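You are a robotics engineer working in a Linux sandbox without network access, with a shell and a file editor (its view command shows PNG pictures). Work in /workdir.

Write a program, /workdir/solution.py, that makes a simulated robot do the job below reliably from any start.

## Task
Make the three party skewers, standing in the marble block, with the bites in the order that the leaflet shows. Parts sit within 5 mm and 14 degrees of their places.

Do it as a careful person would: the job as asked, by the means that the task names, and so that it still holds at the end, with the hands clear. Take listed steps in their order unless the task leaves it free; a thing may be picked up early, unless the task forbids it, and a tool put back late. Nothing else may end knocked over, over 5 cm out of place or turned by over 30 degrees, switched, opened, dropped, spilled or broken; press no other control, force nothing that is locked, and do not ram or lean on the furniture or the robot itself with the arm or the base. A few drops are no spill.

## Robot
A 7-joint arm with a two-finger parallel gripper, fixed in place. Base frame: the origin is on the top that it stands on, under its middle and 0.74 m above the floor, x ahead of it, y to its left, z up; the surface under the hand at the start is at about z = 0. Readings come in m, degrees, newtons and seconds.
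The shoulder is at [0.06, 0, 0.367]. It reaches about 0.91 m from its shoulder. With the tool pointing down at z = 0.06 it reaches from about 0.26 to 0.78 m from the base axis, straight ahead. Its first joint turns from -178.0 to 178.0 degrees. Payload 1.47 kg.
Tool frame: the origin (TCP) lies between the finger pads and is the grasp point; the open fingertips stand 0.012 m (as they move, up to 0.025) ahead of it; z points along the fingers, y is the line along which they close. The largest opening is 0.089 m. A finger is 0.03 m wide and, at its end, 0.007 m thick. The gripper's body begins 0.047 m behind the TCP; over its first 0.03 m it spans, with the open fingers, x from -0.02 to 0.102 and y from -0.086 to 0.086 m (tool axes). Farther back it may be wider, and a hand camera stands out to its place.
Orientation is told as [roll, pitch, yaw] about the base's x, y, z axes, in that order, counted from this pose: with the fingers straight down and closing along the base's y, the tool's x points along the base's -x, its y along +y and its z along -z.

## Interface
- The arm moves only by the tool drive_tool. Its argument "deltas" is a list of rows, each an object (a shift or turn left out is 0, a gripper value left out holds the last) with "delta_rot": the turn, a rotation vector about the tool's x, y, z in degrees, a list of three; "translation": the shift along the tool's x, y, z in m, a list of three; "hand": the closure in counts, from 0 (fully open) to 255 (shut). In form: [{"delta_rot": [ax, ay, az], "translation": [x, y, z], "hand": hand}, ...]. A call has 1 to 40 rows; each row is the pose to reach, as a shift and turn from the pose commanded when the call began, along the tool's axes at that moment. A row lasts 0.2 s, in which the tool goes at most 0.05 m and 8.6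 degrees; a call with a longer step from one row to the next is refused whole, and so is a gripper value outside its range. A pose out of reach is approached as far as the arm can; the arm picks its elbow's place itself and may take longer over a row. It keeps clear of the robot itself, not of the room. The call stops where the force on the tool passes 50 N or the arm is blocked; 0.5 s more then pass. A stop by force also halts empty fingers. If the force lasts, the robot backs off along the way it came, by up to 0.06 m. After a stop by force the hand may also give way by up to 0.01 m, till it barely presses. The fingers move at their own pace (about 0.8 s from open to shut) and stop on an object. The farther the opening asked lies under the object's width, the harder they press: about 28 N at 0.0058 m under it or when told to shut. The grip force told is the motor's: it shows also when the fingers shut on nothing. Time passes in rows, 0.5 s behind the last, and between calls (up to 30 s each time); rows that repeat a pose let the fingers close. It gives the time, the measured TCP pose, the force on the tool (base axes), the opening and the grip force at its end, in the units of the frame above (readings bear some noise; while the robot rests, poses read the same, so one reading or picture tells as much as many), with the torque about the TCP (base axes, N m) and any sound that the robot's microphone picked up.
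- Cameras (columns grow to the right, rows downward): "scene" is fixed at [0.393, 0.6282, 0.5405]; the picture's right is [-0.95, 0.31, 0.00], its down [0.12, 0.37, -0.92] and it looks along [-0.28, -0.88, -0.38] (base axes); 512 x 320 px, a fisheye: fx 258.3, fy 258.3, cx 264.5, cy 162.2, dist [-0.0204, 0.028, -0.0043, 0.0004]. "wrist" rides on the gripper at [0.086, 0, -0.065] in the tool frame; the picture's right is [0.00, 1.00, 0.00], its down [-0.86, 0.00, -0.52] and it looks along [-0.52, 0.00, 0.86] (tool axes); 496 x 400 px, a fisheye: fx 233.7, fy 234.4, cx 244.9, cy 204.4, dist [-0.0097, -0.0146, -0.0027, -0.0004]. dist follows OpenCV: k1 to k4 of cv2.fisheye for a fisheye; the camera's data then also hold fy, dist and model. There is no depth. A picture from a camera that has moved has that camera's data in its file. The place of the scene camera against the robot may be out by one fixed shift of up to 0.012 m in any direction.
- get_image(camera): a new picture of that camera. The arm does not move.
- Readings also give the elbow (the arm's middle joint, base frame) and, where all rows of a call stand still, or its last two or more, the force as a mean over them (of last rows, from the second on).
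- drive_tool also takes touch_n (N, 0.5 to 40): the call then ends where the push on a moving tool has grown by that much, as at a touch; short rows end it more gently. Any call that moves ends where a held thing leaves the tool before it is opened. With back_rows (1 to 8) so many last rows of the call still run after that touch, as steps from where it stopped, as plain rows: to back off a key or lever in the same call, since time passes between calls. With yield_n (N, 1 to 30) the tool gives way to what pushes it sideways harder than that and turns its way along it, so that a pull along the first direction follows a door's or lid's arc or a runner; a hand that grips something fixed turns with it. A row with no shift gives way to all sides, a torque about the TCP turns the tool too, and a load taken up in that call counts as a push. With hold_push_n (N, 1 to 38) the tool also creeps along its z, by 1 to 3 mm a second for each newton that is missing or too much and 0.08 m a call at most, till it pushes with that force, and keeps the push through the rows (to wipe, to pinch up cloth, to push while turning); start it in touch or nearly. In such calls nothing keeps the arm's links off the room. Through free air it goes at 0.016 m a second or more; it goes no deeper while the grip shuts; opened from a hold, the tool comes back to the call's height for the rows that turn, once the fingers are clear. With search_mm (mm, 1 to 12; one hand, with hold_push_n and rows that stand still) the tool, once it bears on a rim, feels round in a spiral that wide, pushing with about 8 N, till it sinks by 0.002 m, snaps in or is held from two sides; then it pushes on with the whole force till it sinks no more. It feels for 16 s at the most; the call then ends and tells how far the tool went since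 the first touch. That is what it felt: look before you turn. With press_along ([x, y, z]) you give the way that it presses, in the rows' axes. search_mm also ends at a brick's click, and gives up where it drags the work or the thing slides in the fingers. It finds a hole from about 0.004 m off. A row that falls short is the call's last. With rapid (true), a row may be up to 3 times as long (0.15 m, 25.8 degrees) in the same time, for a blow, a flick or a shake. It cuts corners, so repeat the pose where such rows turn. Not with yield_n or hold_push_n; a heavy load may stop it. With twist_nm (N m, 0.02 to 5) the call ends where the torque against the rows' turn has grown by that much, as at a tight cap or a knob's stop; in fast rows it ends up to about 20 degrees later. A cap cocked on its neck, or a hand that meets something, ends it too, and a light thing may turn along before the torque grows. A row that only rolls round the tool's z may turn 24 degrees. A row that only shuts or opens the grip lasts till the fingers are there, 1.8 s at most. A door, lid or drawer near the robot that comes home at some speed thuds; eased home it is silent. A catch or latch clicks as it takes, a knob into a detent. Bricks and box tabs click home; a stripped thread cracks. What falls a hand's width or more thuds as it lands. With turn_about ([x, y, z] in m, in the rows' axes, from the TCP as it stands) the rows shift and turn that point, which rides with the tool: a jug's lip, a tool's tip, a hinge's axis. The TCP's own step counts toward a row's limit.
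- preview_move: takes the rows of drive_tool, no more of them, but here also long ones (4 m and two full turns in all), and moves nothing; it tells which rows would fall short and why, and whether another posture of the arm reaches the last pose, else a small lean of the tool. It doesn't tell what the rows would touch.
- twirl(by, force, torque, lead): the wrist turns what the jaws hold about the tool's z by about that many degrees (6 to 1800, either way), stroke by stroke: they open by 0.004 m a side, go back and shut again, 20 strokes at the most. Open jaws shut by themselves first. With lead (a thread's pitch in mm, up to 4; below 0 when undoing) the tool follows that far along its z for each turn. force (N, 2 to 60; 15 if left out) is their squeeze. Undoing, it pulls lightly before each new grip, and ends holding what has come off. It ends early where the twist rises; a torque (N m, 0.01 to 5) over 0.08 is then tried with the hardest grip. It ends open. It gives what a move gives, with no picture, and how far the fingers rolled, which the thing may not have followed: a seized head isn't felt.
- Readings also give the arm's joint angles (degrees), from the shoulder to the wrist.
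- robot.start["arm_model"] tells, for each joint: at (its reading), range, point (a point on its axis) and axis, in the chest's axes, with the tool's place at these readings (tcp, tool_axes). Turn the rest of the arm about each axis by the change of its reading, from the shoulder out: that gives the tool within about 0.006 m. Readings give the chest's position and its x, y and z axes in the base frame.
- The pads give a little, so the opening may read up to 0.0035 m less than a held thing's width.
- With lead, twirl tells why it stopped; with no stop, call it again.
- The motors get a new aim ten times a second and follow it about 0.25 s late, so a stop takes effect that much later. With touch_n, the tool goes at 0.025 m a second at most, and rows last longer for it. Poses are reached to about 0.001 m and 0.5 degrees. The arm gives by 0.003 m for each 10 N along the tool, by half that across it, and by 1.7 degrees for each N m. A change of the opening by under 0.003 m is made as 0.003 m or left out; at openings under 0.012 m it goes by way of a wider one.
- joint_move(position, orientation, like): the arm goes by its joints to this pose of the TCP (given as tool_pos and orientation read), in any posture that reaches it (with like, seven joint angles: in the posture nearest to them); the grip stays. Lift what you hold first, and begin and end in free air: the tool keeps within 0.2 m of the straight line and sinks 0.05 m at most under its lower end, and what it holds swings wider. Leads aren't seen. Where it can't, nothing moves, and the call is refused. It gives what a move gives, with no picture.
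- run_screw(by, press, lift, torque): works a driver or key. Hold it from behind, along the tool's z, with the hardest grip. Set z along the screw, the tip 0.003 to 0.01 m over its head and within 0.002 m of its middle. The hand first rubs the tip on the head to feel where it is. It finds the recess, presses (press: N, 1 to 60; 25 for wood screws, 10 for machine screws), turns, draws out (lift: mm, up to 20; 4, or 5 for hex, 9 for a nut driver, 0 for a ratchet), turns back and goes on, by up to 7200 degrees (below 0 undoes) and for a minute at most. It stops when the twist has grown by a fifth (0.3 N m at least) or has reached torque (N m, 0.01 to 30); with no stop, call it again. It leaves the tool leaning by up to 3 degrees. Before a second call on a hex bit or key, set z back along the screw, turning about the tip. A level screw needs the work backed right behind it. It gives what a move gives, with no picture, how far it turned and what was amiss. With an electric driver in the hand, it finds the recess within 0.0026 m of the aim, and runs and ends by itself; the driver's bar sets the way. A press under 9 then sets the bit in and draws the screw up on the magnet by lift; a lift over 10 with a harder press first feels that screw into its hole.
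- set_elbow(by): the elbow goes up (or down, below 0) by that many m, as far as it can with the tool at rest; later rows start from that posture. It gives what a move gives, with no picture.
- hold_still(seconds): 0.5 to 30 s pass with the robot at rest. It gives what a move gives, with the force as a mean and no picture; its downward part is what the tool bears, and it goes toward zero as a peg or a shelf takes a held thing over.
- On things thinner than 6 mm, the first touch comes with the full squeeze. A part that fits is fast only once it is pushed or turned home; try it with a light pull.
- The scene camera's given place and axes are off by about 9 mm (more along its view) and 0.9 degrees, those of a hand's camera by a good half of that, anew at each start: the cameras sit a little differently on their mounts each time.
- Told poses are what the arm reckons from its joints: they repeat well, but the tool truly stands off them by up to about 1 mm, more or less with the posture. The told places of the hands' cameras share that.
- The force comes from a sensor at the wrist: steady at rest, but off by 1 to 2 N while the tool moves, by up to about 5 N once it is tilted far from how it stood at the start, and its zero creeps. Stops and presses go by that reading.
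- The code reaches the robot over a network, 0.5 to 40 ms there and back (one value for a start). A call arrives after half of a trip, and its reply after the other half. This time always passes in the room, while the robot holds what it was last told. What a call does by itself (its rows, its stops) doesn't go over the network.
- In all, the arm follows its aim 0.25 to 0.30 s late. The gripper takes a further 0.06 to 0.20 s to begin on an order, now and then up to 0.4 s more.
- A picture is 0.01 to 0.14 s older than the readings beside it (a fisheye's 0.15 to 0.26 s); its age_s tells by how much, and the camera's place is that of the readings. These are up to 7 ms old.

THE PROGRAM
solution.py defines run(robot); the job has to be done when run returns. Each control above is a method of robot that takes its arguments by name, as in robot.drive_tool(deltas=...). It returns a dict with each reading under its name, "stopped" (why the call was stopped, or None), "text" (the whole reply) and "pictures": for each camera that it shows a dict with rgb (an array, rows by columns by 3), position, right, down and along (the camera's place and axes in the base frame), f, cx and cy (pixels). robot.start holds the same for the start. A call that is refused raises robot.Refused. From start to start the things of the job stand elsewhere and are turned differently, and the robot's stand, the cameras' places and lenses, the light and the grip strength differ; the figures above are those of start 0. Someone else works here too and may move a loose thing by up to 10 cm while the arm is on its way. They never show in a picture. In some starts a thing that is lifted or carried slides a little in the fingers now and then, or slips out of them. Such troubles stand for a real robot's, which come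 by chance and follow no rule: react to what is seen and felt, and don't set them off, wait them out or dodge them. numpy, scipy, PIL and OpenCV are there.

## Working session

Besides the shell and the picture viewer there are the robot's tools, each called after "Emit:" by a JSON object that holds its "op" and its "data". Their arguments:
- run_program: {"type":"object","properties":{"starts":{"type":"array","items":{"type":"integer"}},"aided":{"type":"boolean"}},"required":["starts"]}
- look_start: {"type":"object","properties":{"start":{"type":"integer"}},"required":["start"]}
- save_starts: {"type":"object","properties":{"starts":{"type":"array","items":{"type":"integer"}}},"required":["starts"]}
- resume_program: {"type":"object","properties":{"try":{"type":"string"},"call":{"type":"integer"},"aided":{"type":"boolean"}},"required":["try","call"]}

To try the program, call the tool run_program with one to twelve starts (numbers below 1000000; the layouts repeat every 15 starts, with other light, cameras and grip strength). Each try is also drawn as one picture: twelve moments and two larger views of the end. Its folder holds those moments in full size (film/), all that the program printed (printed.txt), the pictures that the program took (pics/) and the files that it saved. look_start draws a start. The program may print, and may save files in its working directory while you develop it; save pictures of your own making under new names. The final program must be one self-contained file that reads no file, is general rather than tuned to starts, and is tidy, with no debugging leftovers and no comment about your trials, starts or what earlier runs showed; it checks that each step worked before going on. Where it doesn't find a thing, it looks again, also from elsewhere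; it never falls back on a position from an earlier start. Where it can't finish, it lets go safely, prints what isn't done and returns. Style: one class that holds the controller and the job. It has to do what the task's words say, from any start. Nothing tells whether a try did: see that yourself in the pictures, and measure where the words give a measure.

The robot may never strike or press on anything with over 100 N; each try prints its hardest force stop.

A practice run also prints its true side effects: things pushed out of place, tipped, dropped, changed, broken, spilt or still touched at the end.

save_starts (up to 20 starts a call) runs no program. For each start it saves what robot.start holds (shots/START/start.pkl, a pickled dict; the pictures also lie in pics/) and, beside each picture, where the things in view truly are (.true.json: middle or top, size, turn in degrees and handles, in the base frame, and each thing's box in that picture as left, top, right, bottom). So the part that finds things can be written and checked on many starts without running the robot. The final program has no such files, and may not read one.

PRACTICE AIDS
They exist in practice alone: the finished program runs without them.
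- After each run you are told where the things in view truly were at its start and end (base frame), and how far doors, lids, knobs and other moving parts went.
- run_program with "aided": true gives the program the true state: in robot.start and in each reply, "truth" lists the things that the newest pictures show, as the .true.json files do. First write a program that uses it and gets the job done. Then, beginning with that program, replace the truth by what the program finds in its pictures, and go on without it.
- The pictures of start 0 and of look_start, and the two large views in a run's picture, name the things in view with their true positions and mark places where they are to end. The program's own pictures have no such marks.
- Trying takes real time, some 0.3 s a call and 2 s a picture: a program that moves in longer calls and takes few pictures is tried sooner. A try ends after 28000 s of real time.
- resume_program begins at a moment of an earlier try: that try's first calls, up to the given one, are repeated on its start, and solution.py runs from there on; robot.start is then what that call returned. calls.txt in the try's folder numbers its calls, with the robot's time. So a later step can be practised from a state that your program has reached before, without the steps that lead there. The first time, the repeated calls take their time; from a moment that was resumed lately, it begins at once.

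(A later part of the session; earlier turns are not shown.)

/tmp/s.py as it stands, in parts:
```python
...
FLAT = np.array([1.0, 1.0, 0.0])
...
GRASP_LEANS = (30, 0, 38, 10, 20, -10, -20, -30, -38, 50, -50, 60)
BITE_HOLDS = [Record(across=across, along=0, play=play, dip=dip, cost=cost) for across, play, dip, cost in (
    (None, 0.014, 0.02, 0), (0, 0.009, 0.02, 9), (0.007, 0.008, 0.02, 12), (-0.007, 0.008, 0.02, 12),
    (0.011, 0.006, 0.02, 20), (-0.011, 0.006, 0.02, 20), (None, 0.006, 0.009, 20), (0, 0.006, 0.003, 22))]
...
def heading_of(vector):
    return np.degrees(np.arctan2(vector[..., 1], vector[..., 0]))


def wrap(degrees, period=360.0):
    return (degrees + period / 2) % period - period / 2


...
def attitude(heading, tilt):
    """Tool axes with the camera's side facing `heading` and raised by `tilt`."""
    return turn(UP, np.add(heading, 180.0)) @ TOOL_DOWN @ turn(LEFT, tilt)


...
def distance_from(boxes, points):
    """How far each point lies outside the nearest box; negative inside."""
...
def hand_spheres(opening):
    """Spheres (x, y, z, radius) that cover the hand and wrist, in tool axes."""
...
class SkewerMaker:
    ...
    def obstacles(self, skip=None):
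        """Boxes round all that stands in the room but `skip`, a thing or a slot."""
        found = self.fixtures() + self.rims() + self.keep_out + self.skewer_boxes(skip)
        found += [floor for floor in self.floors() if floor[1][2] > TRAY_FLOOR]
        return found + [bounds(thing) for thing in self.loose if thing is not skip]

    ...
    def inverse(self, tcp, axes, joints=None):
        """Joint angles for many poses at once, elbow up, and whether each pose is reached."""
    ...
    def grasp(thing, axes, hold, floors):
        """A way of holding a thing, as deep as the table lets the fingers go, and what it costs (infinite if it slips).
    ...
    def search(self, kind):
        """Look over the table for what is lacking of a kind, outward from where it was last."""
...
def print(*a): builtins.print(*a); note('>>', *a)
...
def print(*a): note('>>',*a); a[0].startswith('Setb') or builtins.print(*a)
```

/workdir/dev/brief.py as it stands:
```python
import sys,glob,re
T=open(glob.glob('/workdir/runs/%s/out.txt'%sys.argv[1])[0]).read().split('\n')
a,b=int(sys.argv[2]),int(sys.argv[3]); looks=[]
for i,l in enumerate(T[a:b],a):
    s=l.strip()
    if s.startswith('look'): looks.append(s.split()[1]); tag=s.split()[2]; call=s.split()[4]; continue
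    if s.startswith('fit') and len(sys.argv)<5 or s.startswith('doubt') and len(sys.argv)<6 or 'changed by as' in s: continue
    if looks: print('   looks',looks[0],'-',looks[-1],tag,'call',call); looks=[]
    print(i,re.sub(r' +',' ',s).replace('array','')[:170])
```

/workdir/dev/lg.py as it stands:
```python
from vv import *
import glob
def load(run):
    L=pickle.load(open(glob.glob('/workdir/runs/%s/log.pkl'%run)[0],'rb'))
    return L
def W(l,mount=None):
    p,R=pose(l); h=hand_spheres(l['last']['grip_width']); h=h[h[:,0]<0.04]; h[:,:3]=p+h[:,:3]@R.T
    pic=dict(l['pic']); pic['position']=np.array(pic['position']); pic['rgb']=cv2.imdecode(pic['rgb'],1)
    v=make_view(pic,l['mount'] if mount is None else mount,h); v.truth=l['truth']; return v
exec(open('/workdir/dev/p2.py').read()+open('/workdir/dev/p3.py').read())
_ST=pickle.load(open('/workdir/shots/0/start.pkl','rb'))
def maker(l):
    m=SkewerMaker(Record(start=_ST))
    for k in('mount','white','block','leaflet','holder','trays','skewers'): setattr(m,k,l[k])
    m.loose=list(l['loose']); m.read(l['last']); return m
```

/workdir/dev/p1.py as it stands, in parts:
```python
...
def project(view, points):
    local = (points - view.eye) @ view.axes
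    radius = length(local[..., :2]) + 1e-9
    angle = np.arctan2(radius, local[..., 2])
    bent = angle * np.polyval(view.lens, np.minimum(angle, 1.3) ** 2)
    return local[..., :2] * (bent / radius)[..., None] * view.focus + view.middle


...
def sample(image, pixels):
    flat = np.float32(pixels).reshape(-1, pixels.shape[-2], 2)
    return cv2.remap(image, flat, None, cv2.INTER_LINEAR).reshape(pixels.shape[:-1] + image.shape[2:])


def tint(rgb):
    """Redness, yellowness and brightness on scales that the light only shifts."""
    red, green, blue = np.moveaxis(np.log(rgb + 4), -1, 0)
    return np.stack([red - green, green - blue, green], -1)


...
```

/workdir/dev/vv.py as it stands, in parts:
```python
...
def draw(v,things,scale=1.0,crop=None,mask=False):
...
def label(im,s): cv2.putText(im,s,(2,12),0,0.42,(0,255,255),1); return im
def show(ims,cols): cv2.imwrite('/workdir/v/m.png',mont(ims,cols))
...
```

```bash
cd /workdir/dev && python brief.py 026_start203 288 470 | cut -c1-190; python brief.py 026_start207 177 280 f | cut -c1-190
```

```text
288 DROP pick [0.2701 0.0827 0.1864]
289 >> Setback: the pick is not in the fingers
290 STEP pick 2 1
   looks 124 - 127 sees_in_place call 492
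299 >> Setback: the pick is not on its seat
300 STEP pick 2 2
   looks 128 - 131 sightings call 505
308 stray 3 pick [0.2159 0.0932 0.044 ] like 0.80 sup 0.50 lean 85 err [2.9 1.2 0. ] 85
   looks 132 - 135 inspect_pick call 521
313 stray 4 pick [0.2154 0.0928 0.0446] like 0.85 sup 0.54 lean 85 err [2.4 0.8 0.6] 85
314 inspected 4 pick [0.2154 0.0928 0.0446] like 0.85 sup 0.54 lean 85 err [2.4 0.8 0.6] 85
   looks 136 - 139 inspect_pick call 536
319 stray 4 pick [0.2156 0.0925 0.0428] like 0.86 sup 0.55 lean 85 err [ 2.6 0.5 -1.2] 85
320 inspected 4 pick [0.2156 0.0925 0.0428] like 0.86 sup 0.55 lean 85 err [ 2.6 0.5 -1.2] 85
321 plan pick [0.2156 0.0925 0.0428] (-115, 'lean -30', ([38.1, 0. , -2.7]), 33.2)
   looks 140 - 141 take call 545
328 grip 0.0 0.0039 24.9
329 >> Setback: the pick has to be taken another way
330 STEP pick 2 3
331 SET DOWN
   looks 142 - 147 look_at_holder call 573
348 new mozzarella [ 0.2407 -0.1258 0.015 ] like 0.62 sup 0.66 lean 0 err [-0.3 1.2 0. ] 0
349 new olive [ 0.3306 -0.119 0.0145] like 0.70 sup 0.75 lean 0 err [-0.4 0. -0.5] 0
350 new olive [ 0.2355 -0.0605 0.0145] like 0.74 sup 0.76 lean 0 err [ 0.5 0.5 -0.5] 0
351 new tomato [ 0.325 -0.0534 0.0155] like 0.77 sup 0.81 lean 0 err [ 0. -0.4 -0.5] 0
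352 new salami [0.2045 0.3575 0.012 ] like 0.46 sup 0.48 lean 0 err [-2.5 5.5 0. ] 0
353 new cucumber [0.1985 0.4193 0.012 ] like 0.70 sup 0.71 lean 0 err [-1.5 2.3 0. ] 0
354 new cheddar [0.2826 0.4278 0.014 ] like 0.70 sup 0.71 lean 0 err [-1.4 0.8 0. ] 0
355 new cheddar [0.192 0.4846 0.014 ] like 0.71 sup 0.72 lean 0 err [-0. 1.6 0. ] 0
356 new salami [0.2767 0.4935 0.012 ] like 0.61 sup 0.67 lean 0 err [-0.3 1.5 0. ] 0
   looks 148 - 151 sightings call 586
364 stray 3 pick [0.2074 0.2403 0.0121] like 0.61 sup 0.45 lean 84 err [0.4 1.3 0.1] 85
   looks 152 - 155 inspect_pick call 598
369 stray 4 pick [0.2072 0.2401 0.012 ] like 0.56 sup 0.49 lean 85 err [0.2 1.1 0. ] 85
370 inspected 4 pick [0.2072 0.2401 0.012 ] like 0.56 sup 0.49 lean 85 err [0.2 1.1 0. ] 85
   looks 156 - 156 sightings call 602
372 new cucumber [0.286 0.3616 0.012 ] like 0.70 sup 0.71 lean 0 err [1. 0.6 0. ] 0
   looks 157 - 163 sightings call 624
383 new tomato [ 0.2461 -0.1928 0.0155] like 0.76 sup 0.81 lean 0 err [-0.9 0.2 -0.5] 0
384 new mozzarella [ 0.3368 -0.1856 0.015 ] like 0.55 sup 0.59 lean 0 err [ 0.8 -0.6 0. ] 0
   looks 164 - 167 inspect_pick call 638
389 stray 4 pick [0.2073 0.24 0.0121] like 0.54 sup 0.49 lean 84 err [0.3 1. 0.1] 85
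390 inspected 4 pick [0.2073 0.24 0.0121] like 0.54 sup 0.49 lean 84 err [0.3 1. 0.1] 85
391 plan pick [0.2073 0.24 0.0121] (-104, 'lean -20', ([40.7, -0. , 4.7]), 30.7)
   looks 168 - 169 take call 646
398 grip 0.0 0.0039 24.8
399 >> Setback: the pick has to be taken another way
400 STEP pick 2 4
401 SET DOWN
   looks 170 - 173 sightings call 666
410 stray 3 pick [0.2077 0.2404 0.0122] like 0.62 sup 0.48 lean 84 err [-1.3 -0.6 0.2] 85
   looks 174 - 177 inspect_pick call 681
415 stray 4 pick [0.208 0.2414 0.0119] like 0.46 sup 0.49 lean 85 err [-1. 0.4 -0.1] 85
416 inspected 4 pick [0.208 0.2414 0.0119] like 0.46 sup 0.49 lean 85 err [-1. 0.4 -0.1] 85
   looks 178 - 181 inspect_pick call 693
421 stray 4 pick [0.2081 0.2412 0.0121] like 0.59 sup 0.51 lean 84 err [-0.9 0.2 0.1] 85
422 inspected 4 pick [0.2081 0.2412 0.0121] like 0.59 sup 0.51 lean 84 err [-0.9 0.2 0.1] 85
423 plan pick [0.2081 0.2412 0.0121] (-114, 'lean -30', ([38.3, -0. , -0.3]), 32.4)
   looks 182 - 183 take call 701
430 grip 0.0 0.0039 25.3
431 >> Setback: the pick has to be taken another way
432 STEP pick 2 5
433 SET DOWN
   looks 184 - 187 sightings call 722
442 stray 3 pick [0.2087 0.2426 0.0121] like 0.56 sup 0.40 lean 83 err [-0.3 1.6 0.1] 85
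   looks 188 - 191 inspect_pick call 739
447 stray 4 pick [0.2079 0.2416 0.0122] like 0.55 sup 0.52 lean 85 err [-1.1 0.6 0.2] 85
448 inspected 4 pick [0.2079 0.2416 0.0122] like 0.55 sup 0.52 lean 85 err [-1.1 0.6 0.2] 85
   looks 192 - 195 inspect_pick call 751
453 stray 4 pick [0.2078 0.2415 0.012 ] like 0.61 sup 0.52 lean 85 err [-1.2 0.5 -0. ] 85
454 inspected 4 pick [0.2078 0.2415 0.012 ] like 0.61 sup 0.52 lean 85 err [-1.2 0.5 -0. ] 85
455 plan pick [0.2078 0.2415 0.012 ] (-115, 'lean -30', ([38.1, -0. , -0.1]), 33.0)
   looks 196 - 197 take call 759
462 grip 0.0 0.0039 25.4
463 >> Setback: the pick has to be taken another way
464 >> ABORT
465 END 1296.7 cpu 328.023020175
466 
177 DROP pick [ 0.4569 -0.1562 0.2567]
178 >> Setback: the pick is not in the fingers
179 STEP pick 2 1
   looks 68 - 68 look_at_holder call 273
181 fit note_picks pick 1 sup 0.21 shift [-2.9 -0.7 0. ] err [ -7.5 -15.6 53. ] 83
182 fit note_picks pick 1 sup 0.12 shift [-2.1 0.6 0. ] err [-6.8 45.8 53. ] 83
183 fit note_picks pick 1 sup 0.12 shift [-2.1 4.2 0. ] err [ -7. 109.3 53. ] 83
   looks 69 - 71 sightings call 283
187 stray 3 pick [ 0.4079 -0.1401 0.0214] like 0.47 sup 0.47 lean 82 err [ 1.9 -0.1 0.4] 83
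   looks 72 - 73 inspect_pick call 292
190 stray 2 pick [ 0.4039 -0.1393 0.0218] like 0.33 sup 0.47 lean 82 err [-2.1 0.7 0.8] 83
191 inspected 2 pick [ 0.4039 -0.1393 0.0218] like 0.33 sup 0.47 lean 82 err [-2.1 0.7 0.8] 83
   looks 74 - 77 inspect_pick call 306
196 stray 4 pick [ 0.4092 -0.1395 0.0209] like 0.50 sup 0.43 lean 84 err [ 3.2 0.5 -0.1] 83
197 inspected 4 pick [ 0.4092 -0.1395 0.0209] like 0.50 sup 0.43 lean 84 err [ 3.2 0.5 -0.1] 83
198 plan pick [ 0.4092 -0.1395 0.0209] (46, 'lean -38', ([-30. , -0. , 44.4]), 14.9)
   looks 78 - 78 take call 310
200 fit confirm pick 5 sup 0.47 shift [-3.2 0.4 0.1] err [-0. 0.9 0. ] 83
201 fit confirm pick 1 sup 0.51 shift [-0.5 -0.2 0. ] err [-0.5 0.7 0. ] 83
   looks 79 - 79 take call 314
203 fit confirm pick 6 sup 0.46 shift [-0.3 0.1 0.3] err [-0.3 0.9 0.3] 83
204 fit confirm pick 1 sup 0.37 shift [1.3 0.1 0. ] err [1. 1. 0.3] 83
205 grip 0.0 0.004 25.5
206 !! REFUSED joint_move it found no way there; nothing moved {'position': [0.4228543384034871, -0.3327807014567049, 0.3545592890471278], 'orientation': [-19.689207360429695
207 !! REFUSED joint_move it found no way there; nothing moved {'position': [0.46013508704741074, -0.25297209336159676, 0.4355384556075129], 'orientation': [-49.7228046990037
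208 !! REFUSED joint_move it found no way there; nothing moved {'position': [0.4067254145437208, -0.22468315494889715, 0.36718196493866884], 'orientation': [-32.9832070976949
209 !! REFUSED joint_move it found no way there; nothing moved {'position': [0.46013508704741074, -0.25297209336159676, 0.4355384556075129], 'orientation': [-49.7228046990037
   looks 80 - 80 place call 325
211 fit check_load pick 1 sup 0.16 shift [0.2 1.1 0.6] err [0.1 1.3 0.7] 0
212 fit check_load pick 1 sup 0.22 shift [ 0.2 1.2 25. ] err [ 0.1 1.3 25.1] 0
224 >> Setback: the pick does not go in
225 STEP pick 2 2
226 SET DOWN
227 >> Setback: there is no free way
228 STEP pick 2 3
229 SET DOWN
230 >> Setback: there is no free way
231 STEP pick 2 4
232 SET DOWN
   looks 81 - 81 look_at_holder call 369
235 fit note_picks pick 1 sup 0.20 shift [-2.2 -0.3 0. ] err [106.3 109.9 -4. ] 0
236 fit note_picks pick 1 sup 0.12 shift [-2.2 -0.1 0. ] err [106.1 170. -4. ] 0
237 fit note_picks pick 1 sup 0.16 shift [-1.7 2.6 0. ] err [106.4 232.7 -4. ] 0
   looks 82 - 84 sightings call 378
241 stray 3 pick [ 0.1796 -0.4165 0.0116] like 0.71 sup 0.52 lean 83 err [ 0.6 0.5 -0.4] 85
   looks 85 - 88 inspect_pick call 393
246 stray 4 pick [ 0.1792 -0.4164 0.012 ] like 0.53 sup 0.52 lean 84 err [0.2 0.6 0. ] 85
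247 inspected 4 pick [ 0.1792 -0.4164 0.012 ] like 0.53 sup 0.52 lean 84 err [0.2 0.6 0. ] 85
   looks 89 - 92 inspect_pick call 405
252 stray 4 pick [ 0.1789 -0.4169 0.0113] like 0.69 sup 0.53 lean 84 err [-0.1 0.1 -0.7] 85
253 inspected 4 pick [ 0.1789 -0.4169 0.0113] like 0.69 sup 0.53 lean 84 err [-0.1 0.1 -0.7] 85
254 plan pick [ 0.1789 -0.4169 0.0113] (46, 'lean -38', ([-30.5, -0. , 48.5]), 15.5)
   looks 93 - 93 take call 410
256 fit confirm pick 5 sup 0.52 shift [-0. 0.1 0.3] err [-0.1 0.2 -0.4] 85
257 fit confirm pick 1 sup 0.46 shift [-0.2 1. 0. ] err [-0.3 1.2 -0.4] 85
   looks 94 - 94 take call 414
259 fit confirm pick 6 sup 0.50 shift [ 0.1 0.1 -0.1] err [-0. 0.3 -0.4] 85
260 fit confirm pick 1 sup 0.39 shift [0.5 0.9 0. ] err [ 0.4 1.2 -0.4] 85
261 grip 0.0 0.004 25.2
   looks 95 - 95 place call 421
263 fit check_load pick 1 sup 0.21 shift [ 0.1 0.3 -0.6] err [-0.9 0.8 -0.1] 0
264 fit check_load pick 1 sup 0.21 shift [ 0.1 0.3 -3.2] err [-0.9 0.8 -2.8] 0
   looks 96 - 97 sees_in_place call 431
268 fit sees_in_place pick 1 sup 0.51 shift [-0.7 -0. 0.2] err [0.3 0.1 0.2] 0
269 STEP cucumber 0 0
   looks 98 - 98 inspect_bite call 435
271 inspected 1 cucumber [ 0.3167 -0.1602 0.012 ] like 0.58 sup 0.66 lean 0 err [0.7 0.8 0. ] 0 shade 0.75
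272 plan cucumber [ 0.3167 -0.1602 0.012 ] (30, 'lean 30', ([-7. , 0. , 22.5]), 6.9)
   looks 99 - 99 take call 439
274 fit confirm cucumber 2 sup 0.70 shift [-0.1 -0.2 0. ] err [0.6 0.6 0. ] 0
275 fit confirm cucumber 1 sup 0.74 shift [-0.2 -0.1 0. ] err [0.4 0.5 0. ] 0
   looks 100 - 100 take call 442
277 fit confirm cucumber 3 sup 0.74 shift [0. 0.1 0. ] err [0.6 0.7 0. ] 0
278 fit confirm cucumber 1 sup 0.80 shift [0.1 0.1 0. ] err [0.7 0.8 0. ] 0
279 grip 0.0292 0.032 7.8
```

```bash
cd /workdir && cat > /tmp/sl.py <<'E'
import glob,re,numpy as np
rows=[]
for d in sorted(glob.glob('/workdir/runs/0[12]*/out.txt')):
    for i,l in enumerate(open(d)):
        m=re.search(r'fit check_load (\w+) 1 sup ([\d.]+) shift \[(.*?)\] err \[(.*?)\] (\S+)',l)
        if m:
            s=np.array(m.group(3).split(),float); e=np.array(m.group(4).split(),float)
            rows.append((m.group(1),float(m.group(2)),s,e,d.split('/')[-2],i))
print(len(rows))
for k,sup,s,e,d,i in rows:
    true=s-e
    if abs(true[2])>2.5 or abs(e[2])>2.5 or abs(true[0])>2.5 or abs(true[1])>2.5: print(d,i,k,sup,'true',true.round(1),'err',e)
for k in set(r[0] for r in rows): print(k,np.percentile([r[1] for r in rows if r[0]==k],[0,2,10,50]))
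E
python /tmp/sl.py | cut -c1-120 | tail -70
```

```text
021_start209 216 salami 0.51 true [-2.3 -1.6  6.8] err [ 2.4  1.4 -7.8]
021_start209 340 olive 0.42 true [-0.9 -0.6 -0.4] err [1.1 0.2 2.8]
021_start210 106 cucumber 0.72 true [-2.   0.2 -0.3] err [ 2.   0.2 -3.1]
021_start210 109 cucumber 0.65 true [-2.5 -0.3  3.4] err [ 2.5  0.3 -4.4]
021_start210 171 mozzarella 0.28 true [-1.1 -0.1 -0.2] err [  1.1   0.4 -23.8]
021_start210 209 salami 0.68 true [-1.6  0.4 -0.2] err [ 1.8 -0.1 -2.6]
021_start210 212 salami 0.6 true [-0.9  0.9  2.6] err [ 1.1 -0.5 -2.2]
021_start211 223 salami 0.64 true [-0.7  0.5 -2.9] err [ 0.8 -0.4  0.9]
023_start202 96 pick 0.44 true [-0.1 -0.5  0.2] err [ 0.   0.6 -4. ]
023_start202 180 mozzarella 0.66 true [-0.5 -0.1  0.5] err [ 0.3  0.2 -2.7]
023_start202 221 salami 0.67 true [-0.3 -0.4  0.1] err [ 0.3  0.5 -4. ]
023_start202 224 salami 0.58 true [-0.4 -0.3  3.9] err [ 0.5  0.1 -4.5]
023_start202 241 tomato 0.76 true [-0.4 -0.9  0.3] err [ 0.3  1.  -2.9]
023_start202 244 tomato 0.64 true [-0.3 -0.8  2.8] err [ 0.2  0.9 -2.9]
023_start202 284 mozzarella 0.66 true [-0.7 -0.9  2.1] err [ 0.6  1.  -3.9]
023_start202 302 olive 0.72 true [-0.5 -0.9  0. ] err [ 0.2  1.  -2.8]
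023_start202 305 olive 0.57 true [ 0.  -1.1  2.5] err [ 0.3  0.9 -3.4]
023_start202 325 tomato 0.63 true [-0.1 -0.9  2.4] err [ 0.4  0.6 -3.3]
024_start201 150 cucumber 0.7 true [ 0.7 -1.1 -0.4] err [-1.3  0.8 -3.6]
024_start201 153 cucumber 0.5 true [ 0.6 -1.   4.1] err [-0.9  0.9 -3.1]
024_start201 424 mozzarella 0.55 true [ 0.1 -1.   0.2] err [-0.2  1.  -5.8]
024_start201 427 mozzarella 0.61 true [ 0.8 -1.3  5.9] err [-0.9  1.3 -5.7]
024_start208 1058 cucumber 0.58 true [ 0.4 -0.1 -0.5] err [-0.5  1.   2.6]
024_start208 1507 mozzarella 0.5 true [ 0.1  0.4 -2. ] err [-0.2  0.6  3.4]
024_start208 2275 mozzarella 0.44 true [ 0.5  0.1 -1. ] err [-0.6  1.2 -7.2]
024_start208 2278 mozzarella 0.31 true [0.5 0.5 6.7] err [-0.6  0.4 -7.9]
024_start208 2298 olive 0.36 true [-0.7  0.4  0.5] err [ 0.8 -1.4 -2.7]
025_start201 128 cucumber 0.72 true [-0.3 -0.5 -0.2] err [-0.   0.5 -3.4]
025_start201 130 cucumber 0.57 true [ 0.4 -1.   4. ] err [-0.7  1.  -3.9]
025_start201 159 salami 0.62 true [-0.4  0.   0.1] err [-0.  -0.  -3.2]
025_start201 161 salami 0.54 true [-0.1  0.   3. ] err [-0.  -0.  -4.4]
025_start201 264 mozzarella 0.64 true [ 0.3 -0.6 -0.1] err [-0.8  0.5 -3.1]
025_start201 266 mozzarella 0.53 true [ 0.6 -0.4  3.6] err [-0.6  0.4 -5.5]
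025_start201 370 tomato 0.62 true [ 0.5 -0.7  2.5] err [-1.   0.6 -3.5]
025_start201 436 mozzarella 0.62 true [-0.3 -1.1  0.2] err [-0.2  1.2 -3.1]
025_start201 438 mozzarella 0.63 true [ 0.1 -1.   3.4] err [-0.4  1.  -4.1]
025_start201 481 olive 0.75 true [ 0.4 -0.4 -0.1] err [-0.7  0.4 -4.3]
025_start201 483 olive 0.63 true [ 0.4 -0.4  4.9] err [-0.5  0.4 -4.9]
025_start201 516 tomato 0.86 true [ 0.6  0.1 -0.7] err [-0.9 -0.1 -3.6]
025_start201 519 tomato 0.75 true [ 0.6 -0.5  3.9] err [-0.7  0.5 -4.2]
025_start203 199 pick 0.45 true [-1.  -0.4 -0.5] err [1.1 0.7 2.9]
025_start203 358 pick 0.48 true [-0.2  0.4 -1.3] err [ 0.  -0.6  9.4]
025_start203 377 pick 0.23 true [ 13.8  -0.9 -27.4] err [-13.5   1.5  25.1]
025_start204 287 salami 0.62 true [-0.5 -0.3  0.3] err [ 0.4  0.5 -3.8]
025_start204 289 salami 0.57 true [-0.4 -0.2  3.9] err [ 0.4  0.3 -4.9]
025_start204 418 mozzarella 0.5 true [-0.4  0.   2. ] err [ 0.3  0.1 -3.4]
026_start203 222 pick 0.4 true [-0.5  0.1  0.2] err [-0.1 -0.5 -6.4]
026_start205 249 mozzarella 0.58 true [0.6 0.8 0.7] err [-1.  -0.5 -8.6]
026_start205 251 mozzarella 0.52 true [0.6 1.8 7.7] err [-0.7 -1.7 -9.2]
026_start205 447 olive 0.71 true [0.3 1.4 0. ] err [-0.8 -1.3 -3.8]
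026_start205 449 olive 0.58 true [-0.1  2.3  4.4] err [-0.7 -2.2 -5.5]
026_start205 510 tomato 0.82 true [0.4 0.4 1.4] err [-0.7 -0.1 -5.7]
026_start205 512 tomato 0.82 true [1.  0.2 5.9] err [-1.2 -0.  -5.9]
026_start205 562 olive 0.62 true [1.2 1.3 1.3] err [-1.5 -0.7 -4.6]
026_start205 564 olive 0.55 true [1.3 1.  4.3] err [-1.7 -0.  -4.2]
026_start207 159 pick 0.45 true [ 0.7  0.3 -0.4] err [-0.7 -0.3 -2.6]
026_start207 212 pick 0.22 true [ 0.1 -0.1 -0.1] err [ 0.1  1.3 25.1]
026_start207 264 pick 0.21 true [ 1.  -0.5 -0.4] err [-0.9  0.8 -2.8]
026_start207 446 mozzarella 0.62 true [-2.4 -0.4  0.4] err [ 2.4  1.1 -4.9]
026_start207 448 mozzarella 0.46 true [-1.8 -0.5  4. ] err [ 1.8  1.2 -2.7]
026_start207 601 tomato 0.62 true [ 0.2 -0.5  1. ] err [ -0.3   0.8 -10.3]
026_start207 603 tomato 0.6 true [ 0.3 -0.5  9.5] err [ -0.4   0.9 -10.9]
026_start207 670 mozzarella 0.59 true [-0.7  0.5  2. ] err [ 0.9  0.4 -3. ]
mozzarella [0.23   0.3004 0.44   0.56  ]
cucumber [0.4    0.4054 0.457  0.605 ]
salami [0.46  0.48  0.493 0.59 ]
cheddar [0.41  0.416 0.47  0.61 ]
pick [0.16 0.21 0.28 0.41]
olive [0.34  0.39  0.46  0.555]
tomato [0.42   0.4584 0.523  0.635 ]
```

```bash
cd /workdir/dev && python brief.py 026_start206 46 70 | cut -c1-170; python brief.py 026_start207 725 790 | cut -c1-170;  python brief.py 026_start207 845 865 | cut -c1-170
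```

```text
46 DROP pick [0.4292 0.1361 0.2048]
47 >> Setback: the pick is not in the fingers
48 STEP pick 0 1
   looks 15 - 18 sightings call 66
56 stray 3 pick [0.4573 0.2129 0.0179] like 0.29 sup 0.36 lean 87 err [-5.7 0.9 7.9] 97
   looks 19 - 19 inspect_pick call 70
58 inspected 1 pick [0.4573 0.2129 0.0179] like 0.29 sup 0.36 lean 87 err [-5.7 0.9 7.9] 97
   looks 20 - 23 inspect_pick call 85
63 stray 4 pick [0.461 0.2101 0.0101] like 0.80 sup 0.56 lean 95 err [-2. -1.9 0.1] 97
64 inspected 4 pick [0.461 0.2101 0.0101] like 0.80 sup 0.56 lean 95 err [-2. -1.9 0.1] 97
65 plan pick [0.461 0.2101 0.0101] None
66 >> Setback: the pick cannot be reached
67 STEP pick 0 2
725 STEP tomato 1 0
   looks 264 - 264 inspect_bite call 1162
727 inspected 1 tomato [ 0.2487 -0.6901 0.0155] like 0.80 sup 0.83 lean 0 err [ 0.7 0.9 -0.5] 0 shade 0.97
728 plan tomato [ 0.2487 -0.6901 0.0155] (30, 'lean 30', ([-7. , 0. , 18.4]), 3.6)
   looks 265 - 266 take call 1169
735 grip 0.0229 0.0259 6.1
   looks 267 - 269 sees_in_place call 1185
743 STEP olive 2 0
   looks 270 - 271 inspect_bite call 1196
746 inspected 2 olive [ 0.6295 -0.0873 0.0079] like 0.41 sup 0.64 lean 87 err [ 0.5 -0.3 -2.1] 99 shade 0.29
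747 plan olive [ 0.6295 -0.0873 0.0079] None
748 >> Setback: the olive cannot be reached
749 STEP olive 2 1
   looks 272 - 285 inspect_bite call 1244
776 inspected None olive [0.1337 0.2908 0.0105] like 0.22 sup 0.28 lean 0 err [-159.3 555.8 -109.5] 0
   looks 286 - 286 inspect_bite call 1247
778 inspected None olive [0.3658 0.3037 0.0105] like 0.21 sup 0.42 lean 0 err [-263.2 390.7 0.5] 99
   looks 287 - 290 sightings call 1263
783 >> Setback: no olive is in sight
784 STEP olive 2 2
   looks 320 - 326 inspect_bite call 1395
855 inspected 2 olive [ 0.6298 -0.0872 0.0082] like 0.44 sup 0.67 lean 93 err [ 0.8 -0.2 -1.8] 99 shade 0.38
   looks 327 - 329 inspect_bite call 1405
859 inspected 3 olive [ 0.6293 -0.0869 0.0081] like 0.48 sup 0.67 lean 90 err [ 0.3 0.1 -1.9] 99 shade 1.66
860 plan olive [ 0.6293 -0.0869 0.0081] None
861 >> Setback: the olive cannot be reached
862 STEP olive 2 4
```

```bash
cd /workdir/dev && cat > /tmp/a.py <<'E'
import sys; sys.path.insert(0,'/workdir/dev')
from lg import *
A=load('026_start206'); B=load('026_start207')
ims=[label(draw(W(A[i]),[],0.9),str(i)) for i in (20,21,22)]+[label(draw(W(B[i]),[],0.9),str(i)) for i in (327,328,329)]
show(ims,3)
for L,i in((A,22),(B,328)):
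    l=L[i]; print(l['leaflet'].centre,heading_of(l['leaflet'].frame[:,0]),[(t.centre,heading_of(t.frame[:,0])) for t in l['trays']],l['holder'].centre)
E
python /tmp/a.py
```

```text
[0.6  0.04 0.  ] -42.85077081846565 [(array([0.29, 0.11, 0.  ]), np.float64(140.61551693706866)), (array([ 0.68, -0.25,  0.  ]), np.float64(135.55356185437094))] [0.35 0.18 0.  ]
[ 0.46 -0.37  0.  ] -87.90918011513418 [(array([ 0.3 , -0.09,  0.  ]), np.float64(90.59082123867024)), (array([ 0.29, -0.62,  0.  ]), np.float64(95.04431876834485))] [ 0.4  -0.09  0.  ]
```

View /workdir/v/m.png

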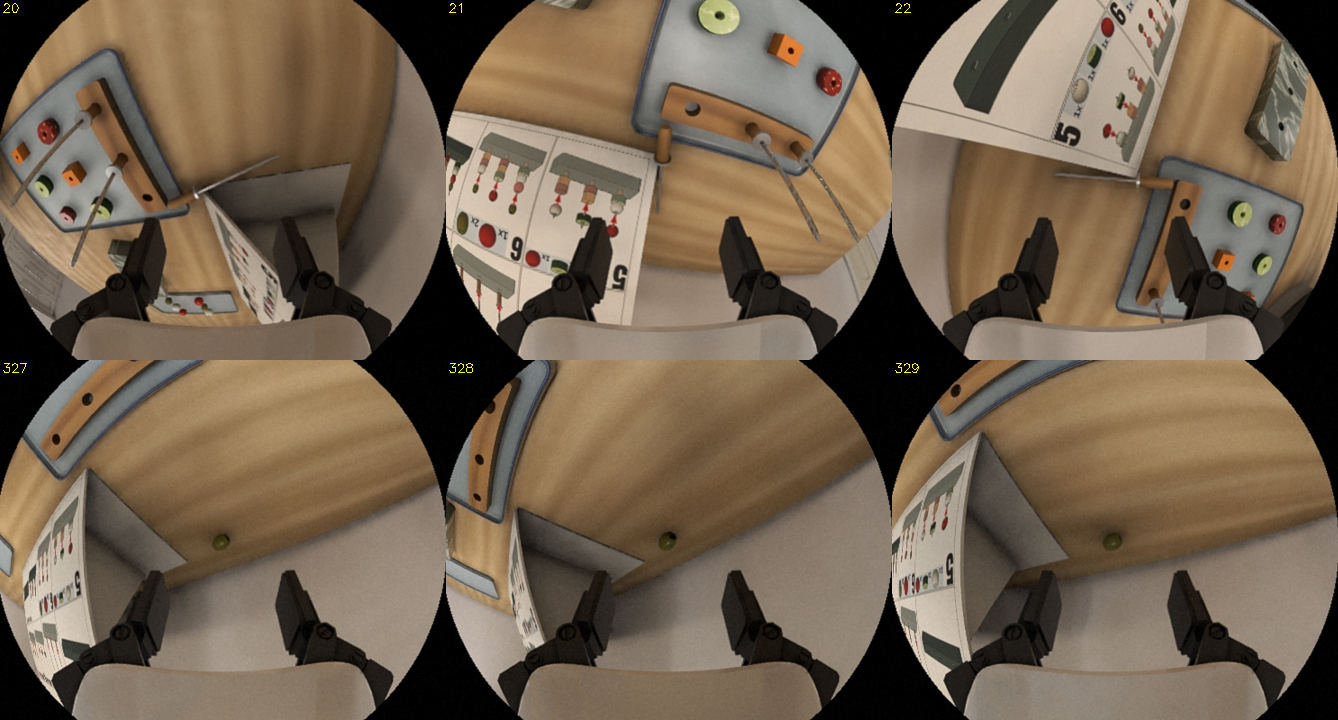

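```bash
cd /workdir/dev && cat > /tmp/a.py <<'E'
import sys; sys.path.insert(0,'/workdir/dev')
from lg import *
np.set_printoptions(precision=3)
B=load('026_start207'); l=B[329]; m=maker(l)
print([(t.kind,t.centre) for t in m.loose])
t=[t for t in m.loose if t.kind=='olive'][-1]; t.centre=np.array([0.6293,-0.0869,0.0081])
print(m.leaflet.frame.T@(t.centre-m.leaflet.centre), t.frame[:,2])
floors=m.floors(); obs=m.obstacles(t)
res=[]
for hold,lean in product(BITE_HOLDS,GRASP_LEANS):
    for h in heading_of(t.frame[:,1])+np.arange(0,360,15):
        ax=attitude(h,lean); g=m.grasp(t,ax,hold,floors)
        if not np.isfinite(g.cost): continue
        tcp=t.centre-ax@g.grip; s=hand_spheres(g.opening); c=tcp+s[:,:3]@ax.T
        gaps=np.array([(distance_from([o],c)-s[:,3]).min() for o in obs])
        res.append((gaps.min(),gaps.argmin(),hold.across,lean,round(wrap(h)),ax,tcp))
res.sort(key=lambda r:-r[0])
for r in res[:12]:
    j,ok=m.inverse(r[6][None],r[5][None]); print(np.round(r[0],4),r[1:5],j.round(),ok)
E
python /tmp/a.py
```

```text
[('olive', array([ 0.63 , -0.087,  0.008]))]
[-0.276  0.18   0.004] [-0.228  0.972 -0.055]
-0.004 (np.int64(6), None, 50, -2) [[-21.  58.   8. 127.  -8. -54. -10.]] [ True]
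-0.004 (np.int64(6), None, -50, 178) [[-21.  58.   8. 127.  -8. -54. 170.]] [ True]
-0.0041 (np.int64(6), 0.007, -50, 178) [[-21.  58.   8. 127.  -8. -54. 170.]] [ True]
-0.0041 (np.int64(6), -0.007, 50, -2) [[-21.  58.   8. 127.  -8. -54. -10.]] [ True]
-0.0043 (np.int64(6), None, 50, -2) [[-21.  58.   8. 127.  -8. -54. -10.]] [ True]
-0.0043 (np.int64(6), None, -50, 178) [[-21.  58.   8. 127.  -8. -54. 170.]] [ True]
-0.0077 (np.int64(6), -0.011, 60, -2) [[-23.  67.   9. 122. -11. -67. -12.]] [ True]
-0.0081 (np.int64(6), None, -38, 178) [[-19.  50.   8. 127.  -5. -34. 171.]] [ True]
-0.0082 (np.int64(6), 0.007, -38, 178) [[-19.  50.   8. 127.  -5. -34. 171.]] [ True]
-0.0083 (np.int64(6), None, 50, -17) [[  6.  59. -10. 127.  10. -53.  12.]] [ True]
-0.0083 (np.int64(6), None, -50, 163) [[   6.   59.  -10.  127.   10.  -53. -168.]] [ True]
-0.0084 (np.int64(6), None, -38, 178) [[-19.  50.   8. 127.  -5. -34. 171.]] [ True]
```

```bash
cd /workdir/dev && cat > /tmp/a.py <<'E'
import sys; sys.path.insert(0,'/workdir/dev')
from lg import *
import os
seen=set()
for d in sorted(glob.glob('/workdir/runs/02*/log.pkl')):
    run=d.split('/')[-2]; s=int(run.split('start')[1])%15
    if s in seen: continue
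    seen.add(s); L=load(run); out=[]
    for l in L:
        if l['tag']=='take_stock' and l['leaflet'] is not None:
            v=W(l); f=l['leaflet']; ys=np.arange(0.14,0.4,0.002)
            for x in (-0.3,0.3):
                pts=f.centre*FLAT+np.array([[x+dx,y,0] for dx in (-.02,0,.02) for y in ys])@f.frame.T
                px=project(v,pts); fr=sample(v.free,px).reshape(3,-1).min(0); c=tint(sample(v.rgb,px)).reshape(3,-1,3).mean(0)[:,:2].sum(1)
                g=np.abs(c[4:]-c[:-4])*fr[4:]*fr[:-4]
                if fr.mean()>0.6: out.append((x,round(ys[2:-2][g.argmax()],3),round(float(g.max()),2)))
    print(run,s,out[:4])
E
python /tmp/a.py | sed 's/np.float64//g'
```

```text
021_start200 5 []
021_start201 6 [(0.3, (0.258), 0.2)]
021_start202 7 []
021_start203 8 [(-0.3, (0.22), 0.22)]
021_start204 9 []
021_start205 10 []
021_start206 11 []
021_start207 12 [(0.3, (0.222), 0.26)]
021_start208 13 [(-0.3, (0.256), 0.21)]
021_start209 14 [(0.3, (0.23), 0.24)]
021_start210 0 [(-0.3, (0.214), 0.21)]
021_start211 1 [(-0.3, (0.204), 0.19)]
```

```bash
cd /workdir/dev && python brief.py 026_start205 36 125 f | cut -c1-170; python brief.py 026_start207 47 82 f | cut -c1-170
```

```text
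36 fit inspect_pick pick 1 sup 0.36 shift [0.6 0.3 0. ] err [0.3 0.6 0. ] 0
37 inspected 1 pick [0.3813 0.1496 0.074 ] like 1.00 sup 0.36 lean 0 err [0.3 0.6 0. ] 0
38 plan pick [0.3813 0.1496 0.074 ] (0, 'lean 0', ([ 0., 0., 57.]), 0.2)
   looks 13 - 13 take call 43
40 fit confirm pick 2 sup 0.40 shift [-0.4 -0.5 0. ] err [-0.1 0.1 0. ] 0
41 fit confirm pick 1 sup 0.46 shift [ 0.3 -0.5 0. ] err [ 0.2 -0.4 0. ] 0
   looks 14 - 14 take call 46
43 fit confirm pick 3 sup 0.42 shift [ 0.2 -0.5 0. ] err [ 0.1 -0.4 0. ] 0
44 fit confirm pick 1 sup 0.46 shift [-0. -0.1 0. ] err [ 0.1 -0.5 0. ] 0
45 grip 0.0 0.0041 25.6
46 DROP pick [0.3856 0.1527 0.1955]
47 >> Setback: the pick is not in the fingers
48 STEP pick 0 1
   looks 15 - 15 look_at_holder call 56
50 fit note_picks pick 1 sup 0.50 shift [ 0.7 -0.4 0. ] err [ 0.3 -0. 0. ] 1
51 fit note_picks pick 1 sup 0.59 shift [ 0.3 -0.9 0. ] err [-0.4 -1.1 0. ] 0
52 fit note_picks pick 1 sup 0.59 shift [ 0. -0.5 0. ] err [-0.8 -1.1 0. ] 0
   looks 16 - 16 look_at_holder call 59
54 fit inspect_pick pick 1 sup 0.48 shift [0.2 0.1 0. ] err [0.5 0.1 0. ] 1
55 inspected 1 pick [0.3815 0.1481 0.074 ] like 1.00 sup 0.48 lean 0 err [0.5 0.1 0. ] 1
56 plan pick [0.3815 0.1481 0.074 ] (0, 'lean 0', ([ 0., 0., 57.]), 0.2)
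   looks 17 - 17 take call 64
58 fit confirm pick 2 sup 0.45 shift [-0.3 0.1 0. ] err [0.2 0.2 0. ] 1
59 fit confirm pick 1 sup 0.44 shift [-0.2 -0. 0. ] err [-0. 0.2 0. ] 1
   looks 18 - 18 take call 67
61 fit confirm pick 3 sup 0.45 shift [-0.2 -0. 0. ] err [-0. 0.2 0. ] 1
62 fit confirm pick 1 sup 0.46 shift [-0.1 0.2 0. ] err [-0.1 0.3 0. ] 1
63 grip 0.0 0.0041 25.8
64 !! 69 94.3 stopped in row 5: the held thing left the tool; the commande [] [0.3813, 0.1478, 0.1714] [0.1, 0.1, 0.0] 0.0 22.7
65 >> Setback: the pick is not in the fingers
66 STEP pick 0 2
   looks 19 - 19 look_at_holder call 74
68 fit note_picks pick 1 sup 0.54 shift [ 1.5 -1.4 0. ] err [ 0.1 -1.1 0. ] 0
69 fit note_picks pick 1 sup 0.54 shift [ 0.2 -0.8 0. ] err [-0.4 -0.9 0. ] 0
70 fit note_picks pick 1 sup 0.62 shift [ 0.1 -0.3 0. ] err [-0.7 -0.8 0. ] 0
   looks 20 - 20 look_at_holder call 77
72 fit inspect_pick pick 1 sup 0.45 shift [0.1 1.1 0. ] err [ 0.2 -0. 0. ] 0
73 inspected 1 pick [0.3822 0.148 0.074 ] like 1.00 sup 0.45 lean 0 err [ 0.2 -0. 0. ] 0
74 plan pick [0.3822 0.148 0.074 ] (0, 'lean 0', ([ 0., 0., 57.]), 1.4)
   looks 21 - 21 take call 82
76 fit confirm pick 2 sup 0.46 shift [-0.2 -0.6 0. ] err [ 0. -0.6 0. ] 0
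77 fit confirm pick 1 sup 0.48 shift [-0.6 0.2 0. ] err [-0.5 -0.4 0. ] 0
   looks 22 - 22 take call 85
79 fit confirm pick 3 sup 0.47 shift [-0.3 0.3 0. ] err [-0.3 -0.3 0. ] 0
80 fit confirm pick 1 sup 0.49 shift [-0.1 0.2 0. ] err [-0.4 -0. 0. ] 0
81 grip 0.0 0.0041 26.0
   looks 23 - 23 place call 91
83 fit check_load pick 1 sup 0.41 shift [-0.3 0.3 1.4] err [-1.6 -0.3 1.5] 0
   looks 24 - 25 sees_in_place call 101
87 fit sees_in_place pick 1 sup 0.49 shift [ 0.9 1.1 -0.3] err [-0.5 0.4 -0.3] 0
88 STEP pick 1 0
   looks 26 - 26 look_at_holder call 106
90 fit inspect_pick pick 1 sup 0.63 shift [ 0.2 -0.3 0. ] err [-0.1 0. 0. ] 0
91 inspected 1 pick [0.3409 0.193 0.074 ] like 1.00 sup 0.63 lean 0 err [-0.1 0. 0. ] 0
92 plan pick [0.3409 0.193 0.074 ] (0, 'lean 0', ([ 0., 0., 57.]), 0.3)
   looks 27 - 27 take call 110
94 fit confirm pick 2 sup 0.59 shift [0.4 0.2 0. ] err [0.3 0.2 0. ] 0
95 fit confirm pick 1 sup 0.55 shift [-0.1 0.2 0. ] err [0.2 0.4 0. ] 0
   looks 28 - 28 take call 113
97 fit confirm pick 3 sup 0.57 shift [0. 0. 0.] err [0.3 0.2 0. ] 0
98 fit confirm pick 1 sup 0.53 shift [ 0.1 -0.1 0. ] err [0.4 0.1 0. ] 0
99 grip 0.0 0.0041 25.3
100 !! 115 153.2 stopped in row 5: the held thing left the tool; the commande [] [0.3412, 0.1931, 0.1709] [0.3, 0.0, 0.1] 0.0 22.4
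101 >> Setback: the pick is not in the fingers
102 STEP pick 1 1
   looks 29 - 29 look_at_holder call 120
104 fit note_picks pick 1 sup 0.11 shift [ 3.1 -1.3 0. ] err [ 43.6 -45.9 0. ] 1
105 fit note_picks pick 1 sup 0.54 shift [ 0.3 -0.6 0. ] err [ 0.7 -0.7 0. ] 1
106 fit note_picks pick 1 sup 0.58 shift [ 0.6 -0.6 0. ] err [-0.2 -1.1 0. ] 0
   looks 30 - 30 look_at_holder call 123
108 fit inspect_pick pick 1 sup 0.56 shift [-0.8 0.1 0. ] err [-0.1 -0.6 0. ] 1
109 inspected 1 pick [0.3399 0.1924 0.074 ] like 1.00 sup 0.56 lean 0 err [-0.1 -0.6 0. ] 1
110 plan pick [0.3399 0.1924 0.074 ] (0, 'lean 0', ([ 0., 0., 57.]), 0.3)
   looks 31 - 31 take call 127
112 fit confirm pick 2 sup 0.55 shift [0.2 0.4 0. ] err [ 0.1 -0.2 0. ] 1
113 fit confirm pick 1 sup 0.53 shift [ 0.2 -0.1 0. ] err [ 0.3 -0.3 0. ] 1
   looks 32 - 32 take call 130
115 fit confirm pick 3 sup 0.53 shift [0.1 0. 0. ] err [ 0.2 -0.2 0. ] 1
116 fit confirm pick 1 sup 0.51 shift [ 0.3 -0.1 0. ] err [ 0.4 -0.2 0. ] 1
117 grip 0.0 0.0036 25.5
   looks 33 - 33 place call 136
119 fit check_load pick 1 sup 0.41 shift [ 0. -0. -0.] err [-0.4 -0.2 -0.1] 0
   looks 34 - 35 sees_in_place call 145
123 fit sees_in_place pick 1 sup 0.53 shift [-0.7 -1.4 0.3] err [-1.6 -1.3 0.3] 0
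124 STEP pick 2 0
47 DROP pick [ 0.4373 -0.2671 0.2969]
48 >> Setback: the pick is not in the fingers
49 STEP pick 0 1
   looks 15 - 15 look_at_holder call 59
51 fit note_picks pick 1 sup 0.18 shift [-1.8 -0.3 0. ] err [ -1.3 -60.2 0. ] 0
52 fit note_picks pick 1 sup 0.49 shift [-0.1 0.3 0. ] err [0.2 0.4 0. ] 0
53 fit note_picks pick 1 sup 0.49 shift [-0.3 -0.5 0. ] err [-0.2 -0.4 0. ] 0
   looks 16 - 18 sightings call 69
57 stray 3 pick [ 0.4478 -0.2399 0.07 ] like 0.47 sup 0.52 lean 0 err [-0.2 0.1 0. ] 0
   looks 19 - 22 inspect_pick call 82
62 stray 4 pick [ 0.4484 -0.2399 0.07 ] like 0.39 sup 0.48 lean 0 err [0.4 0.1 0. ] 0
63 inspected 4 pick [ 0.4484 -0.2399 0.07 ] like 0.39 sup 0.48 lean 0 err [0.4 0.1 0. ] 0
   looks 23 - 26 inspect_pick call 95
68 stray 4 pick [ 0.4482 -0.2399 0.07 ] like 0.37 sup 0.49 lean 0 err [0.2 0.1 0. ] 0
69 inspected 4 pick [ 0.4482 -0.2399 0.07 ] like 0.37 sup 0.49 lean 0 err [0.2 0.1 0. ] 0
70 plan pick [ 0.4482 -0.2399 0.07 ] (0, 'lean 0', ([ 0., 0., 57.]), 0.1)
   looks 27 - 27 take call 99
72 fit confirm pick 5 sup 0.47 shift [-0.1 -0.1 0. ] err [ 0.1 -0. 0. ] 0
73 fit confirm pick 1 sup 0.39 shift [-0.8 -0. 0. ] err [-0.7 -0. 0. ] 0
   looks 28 - 28 take call 102
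75 fit confirm pick 6 sup 0.45 shift [-0. 0.3 0. ] err [0.1 0.3 0. ] 0
76 fit confirm pick 1 sup 0.43 shift [0.3 0.4 0. ] err [0.3 0.7 0. ] 0
77 grip 0.0 0.004 25.4
78 !! 104 161.4 stopped in row 5: the held thing left the tool; the commande [] [0.4475, -0.2394, 0.1669] [0.1, -0.1, -0.1] 0.0 21.4
79 >> Setback: the pick is not in the fingers
80 STEP pick 0 2
```

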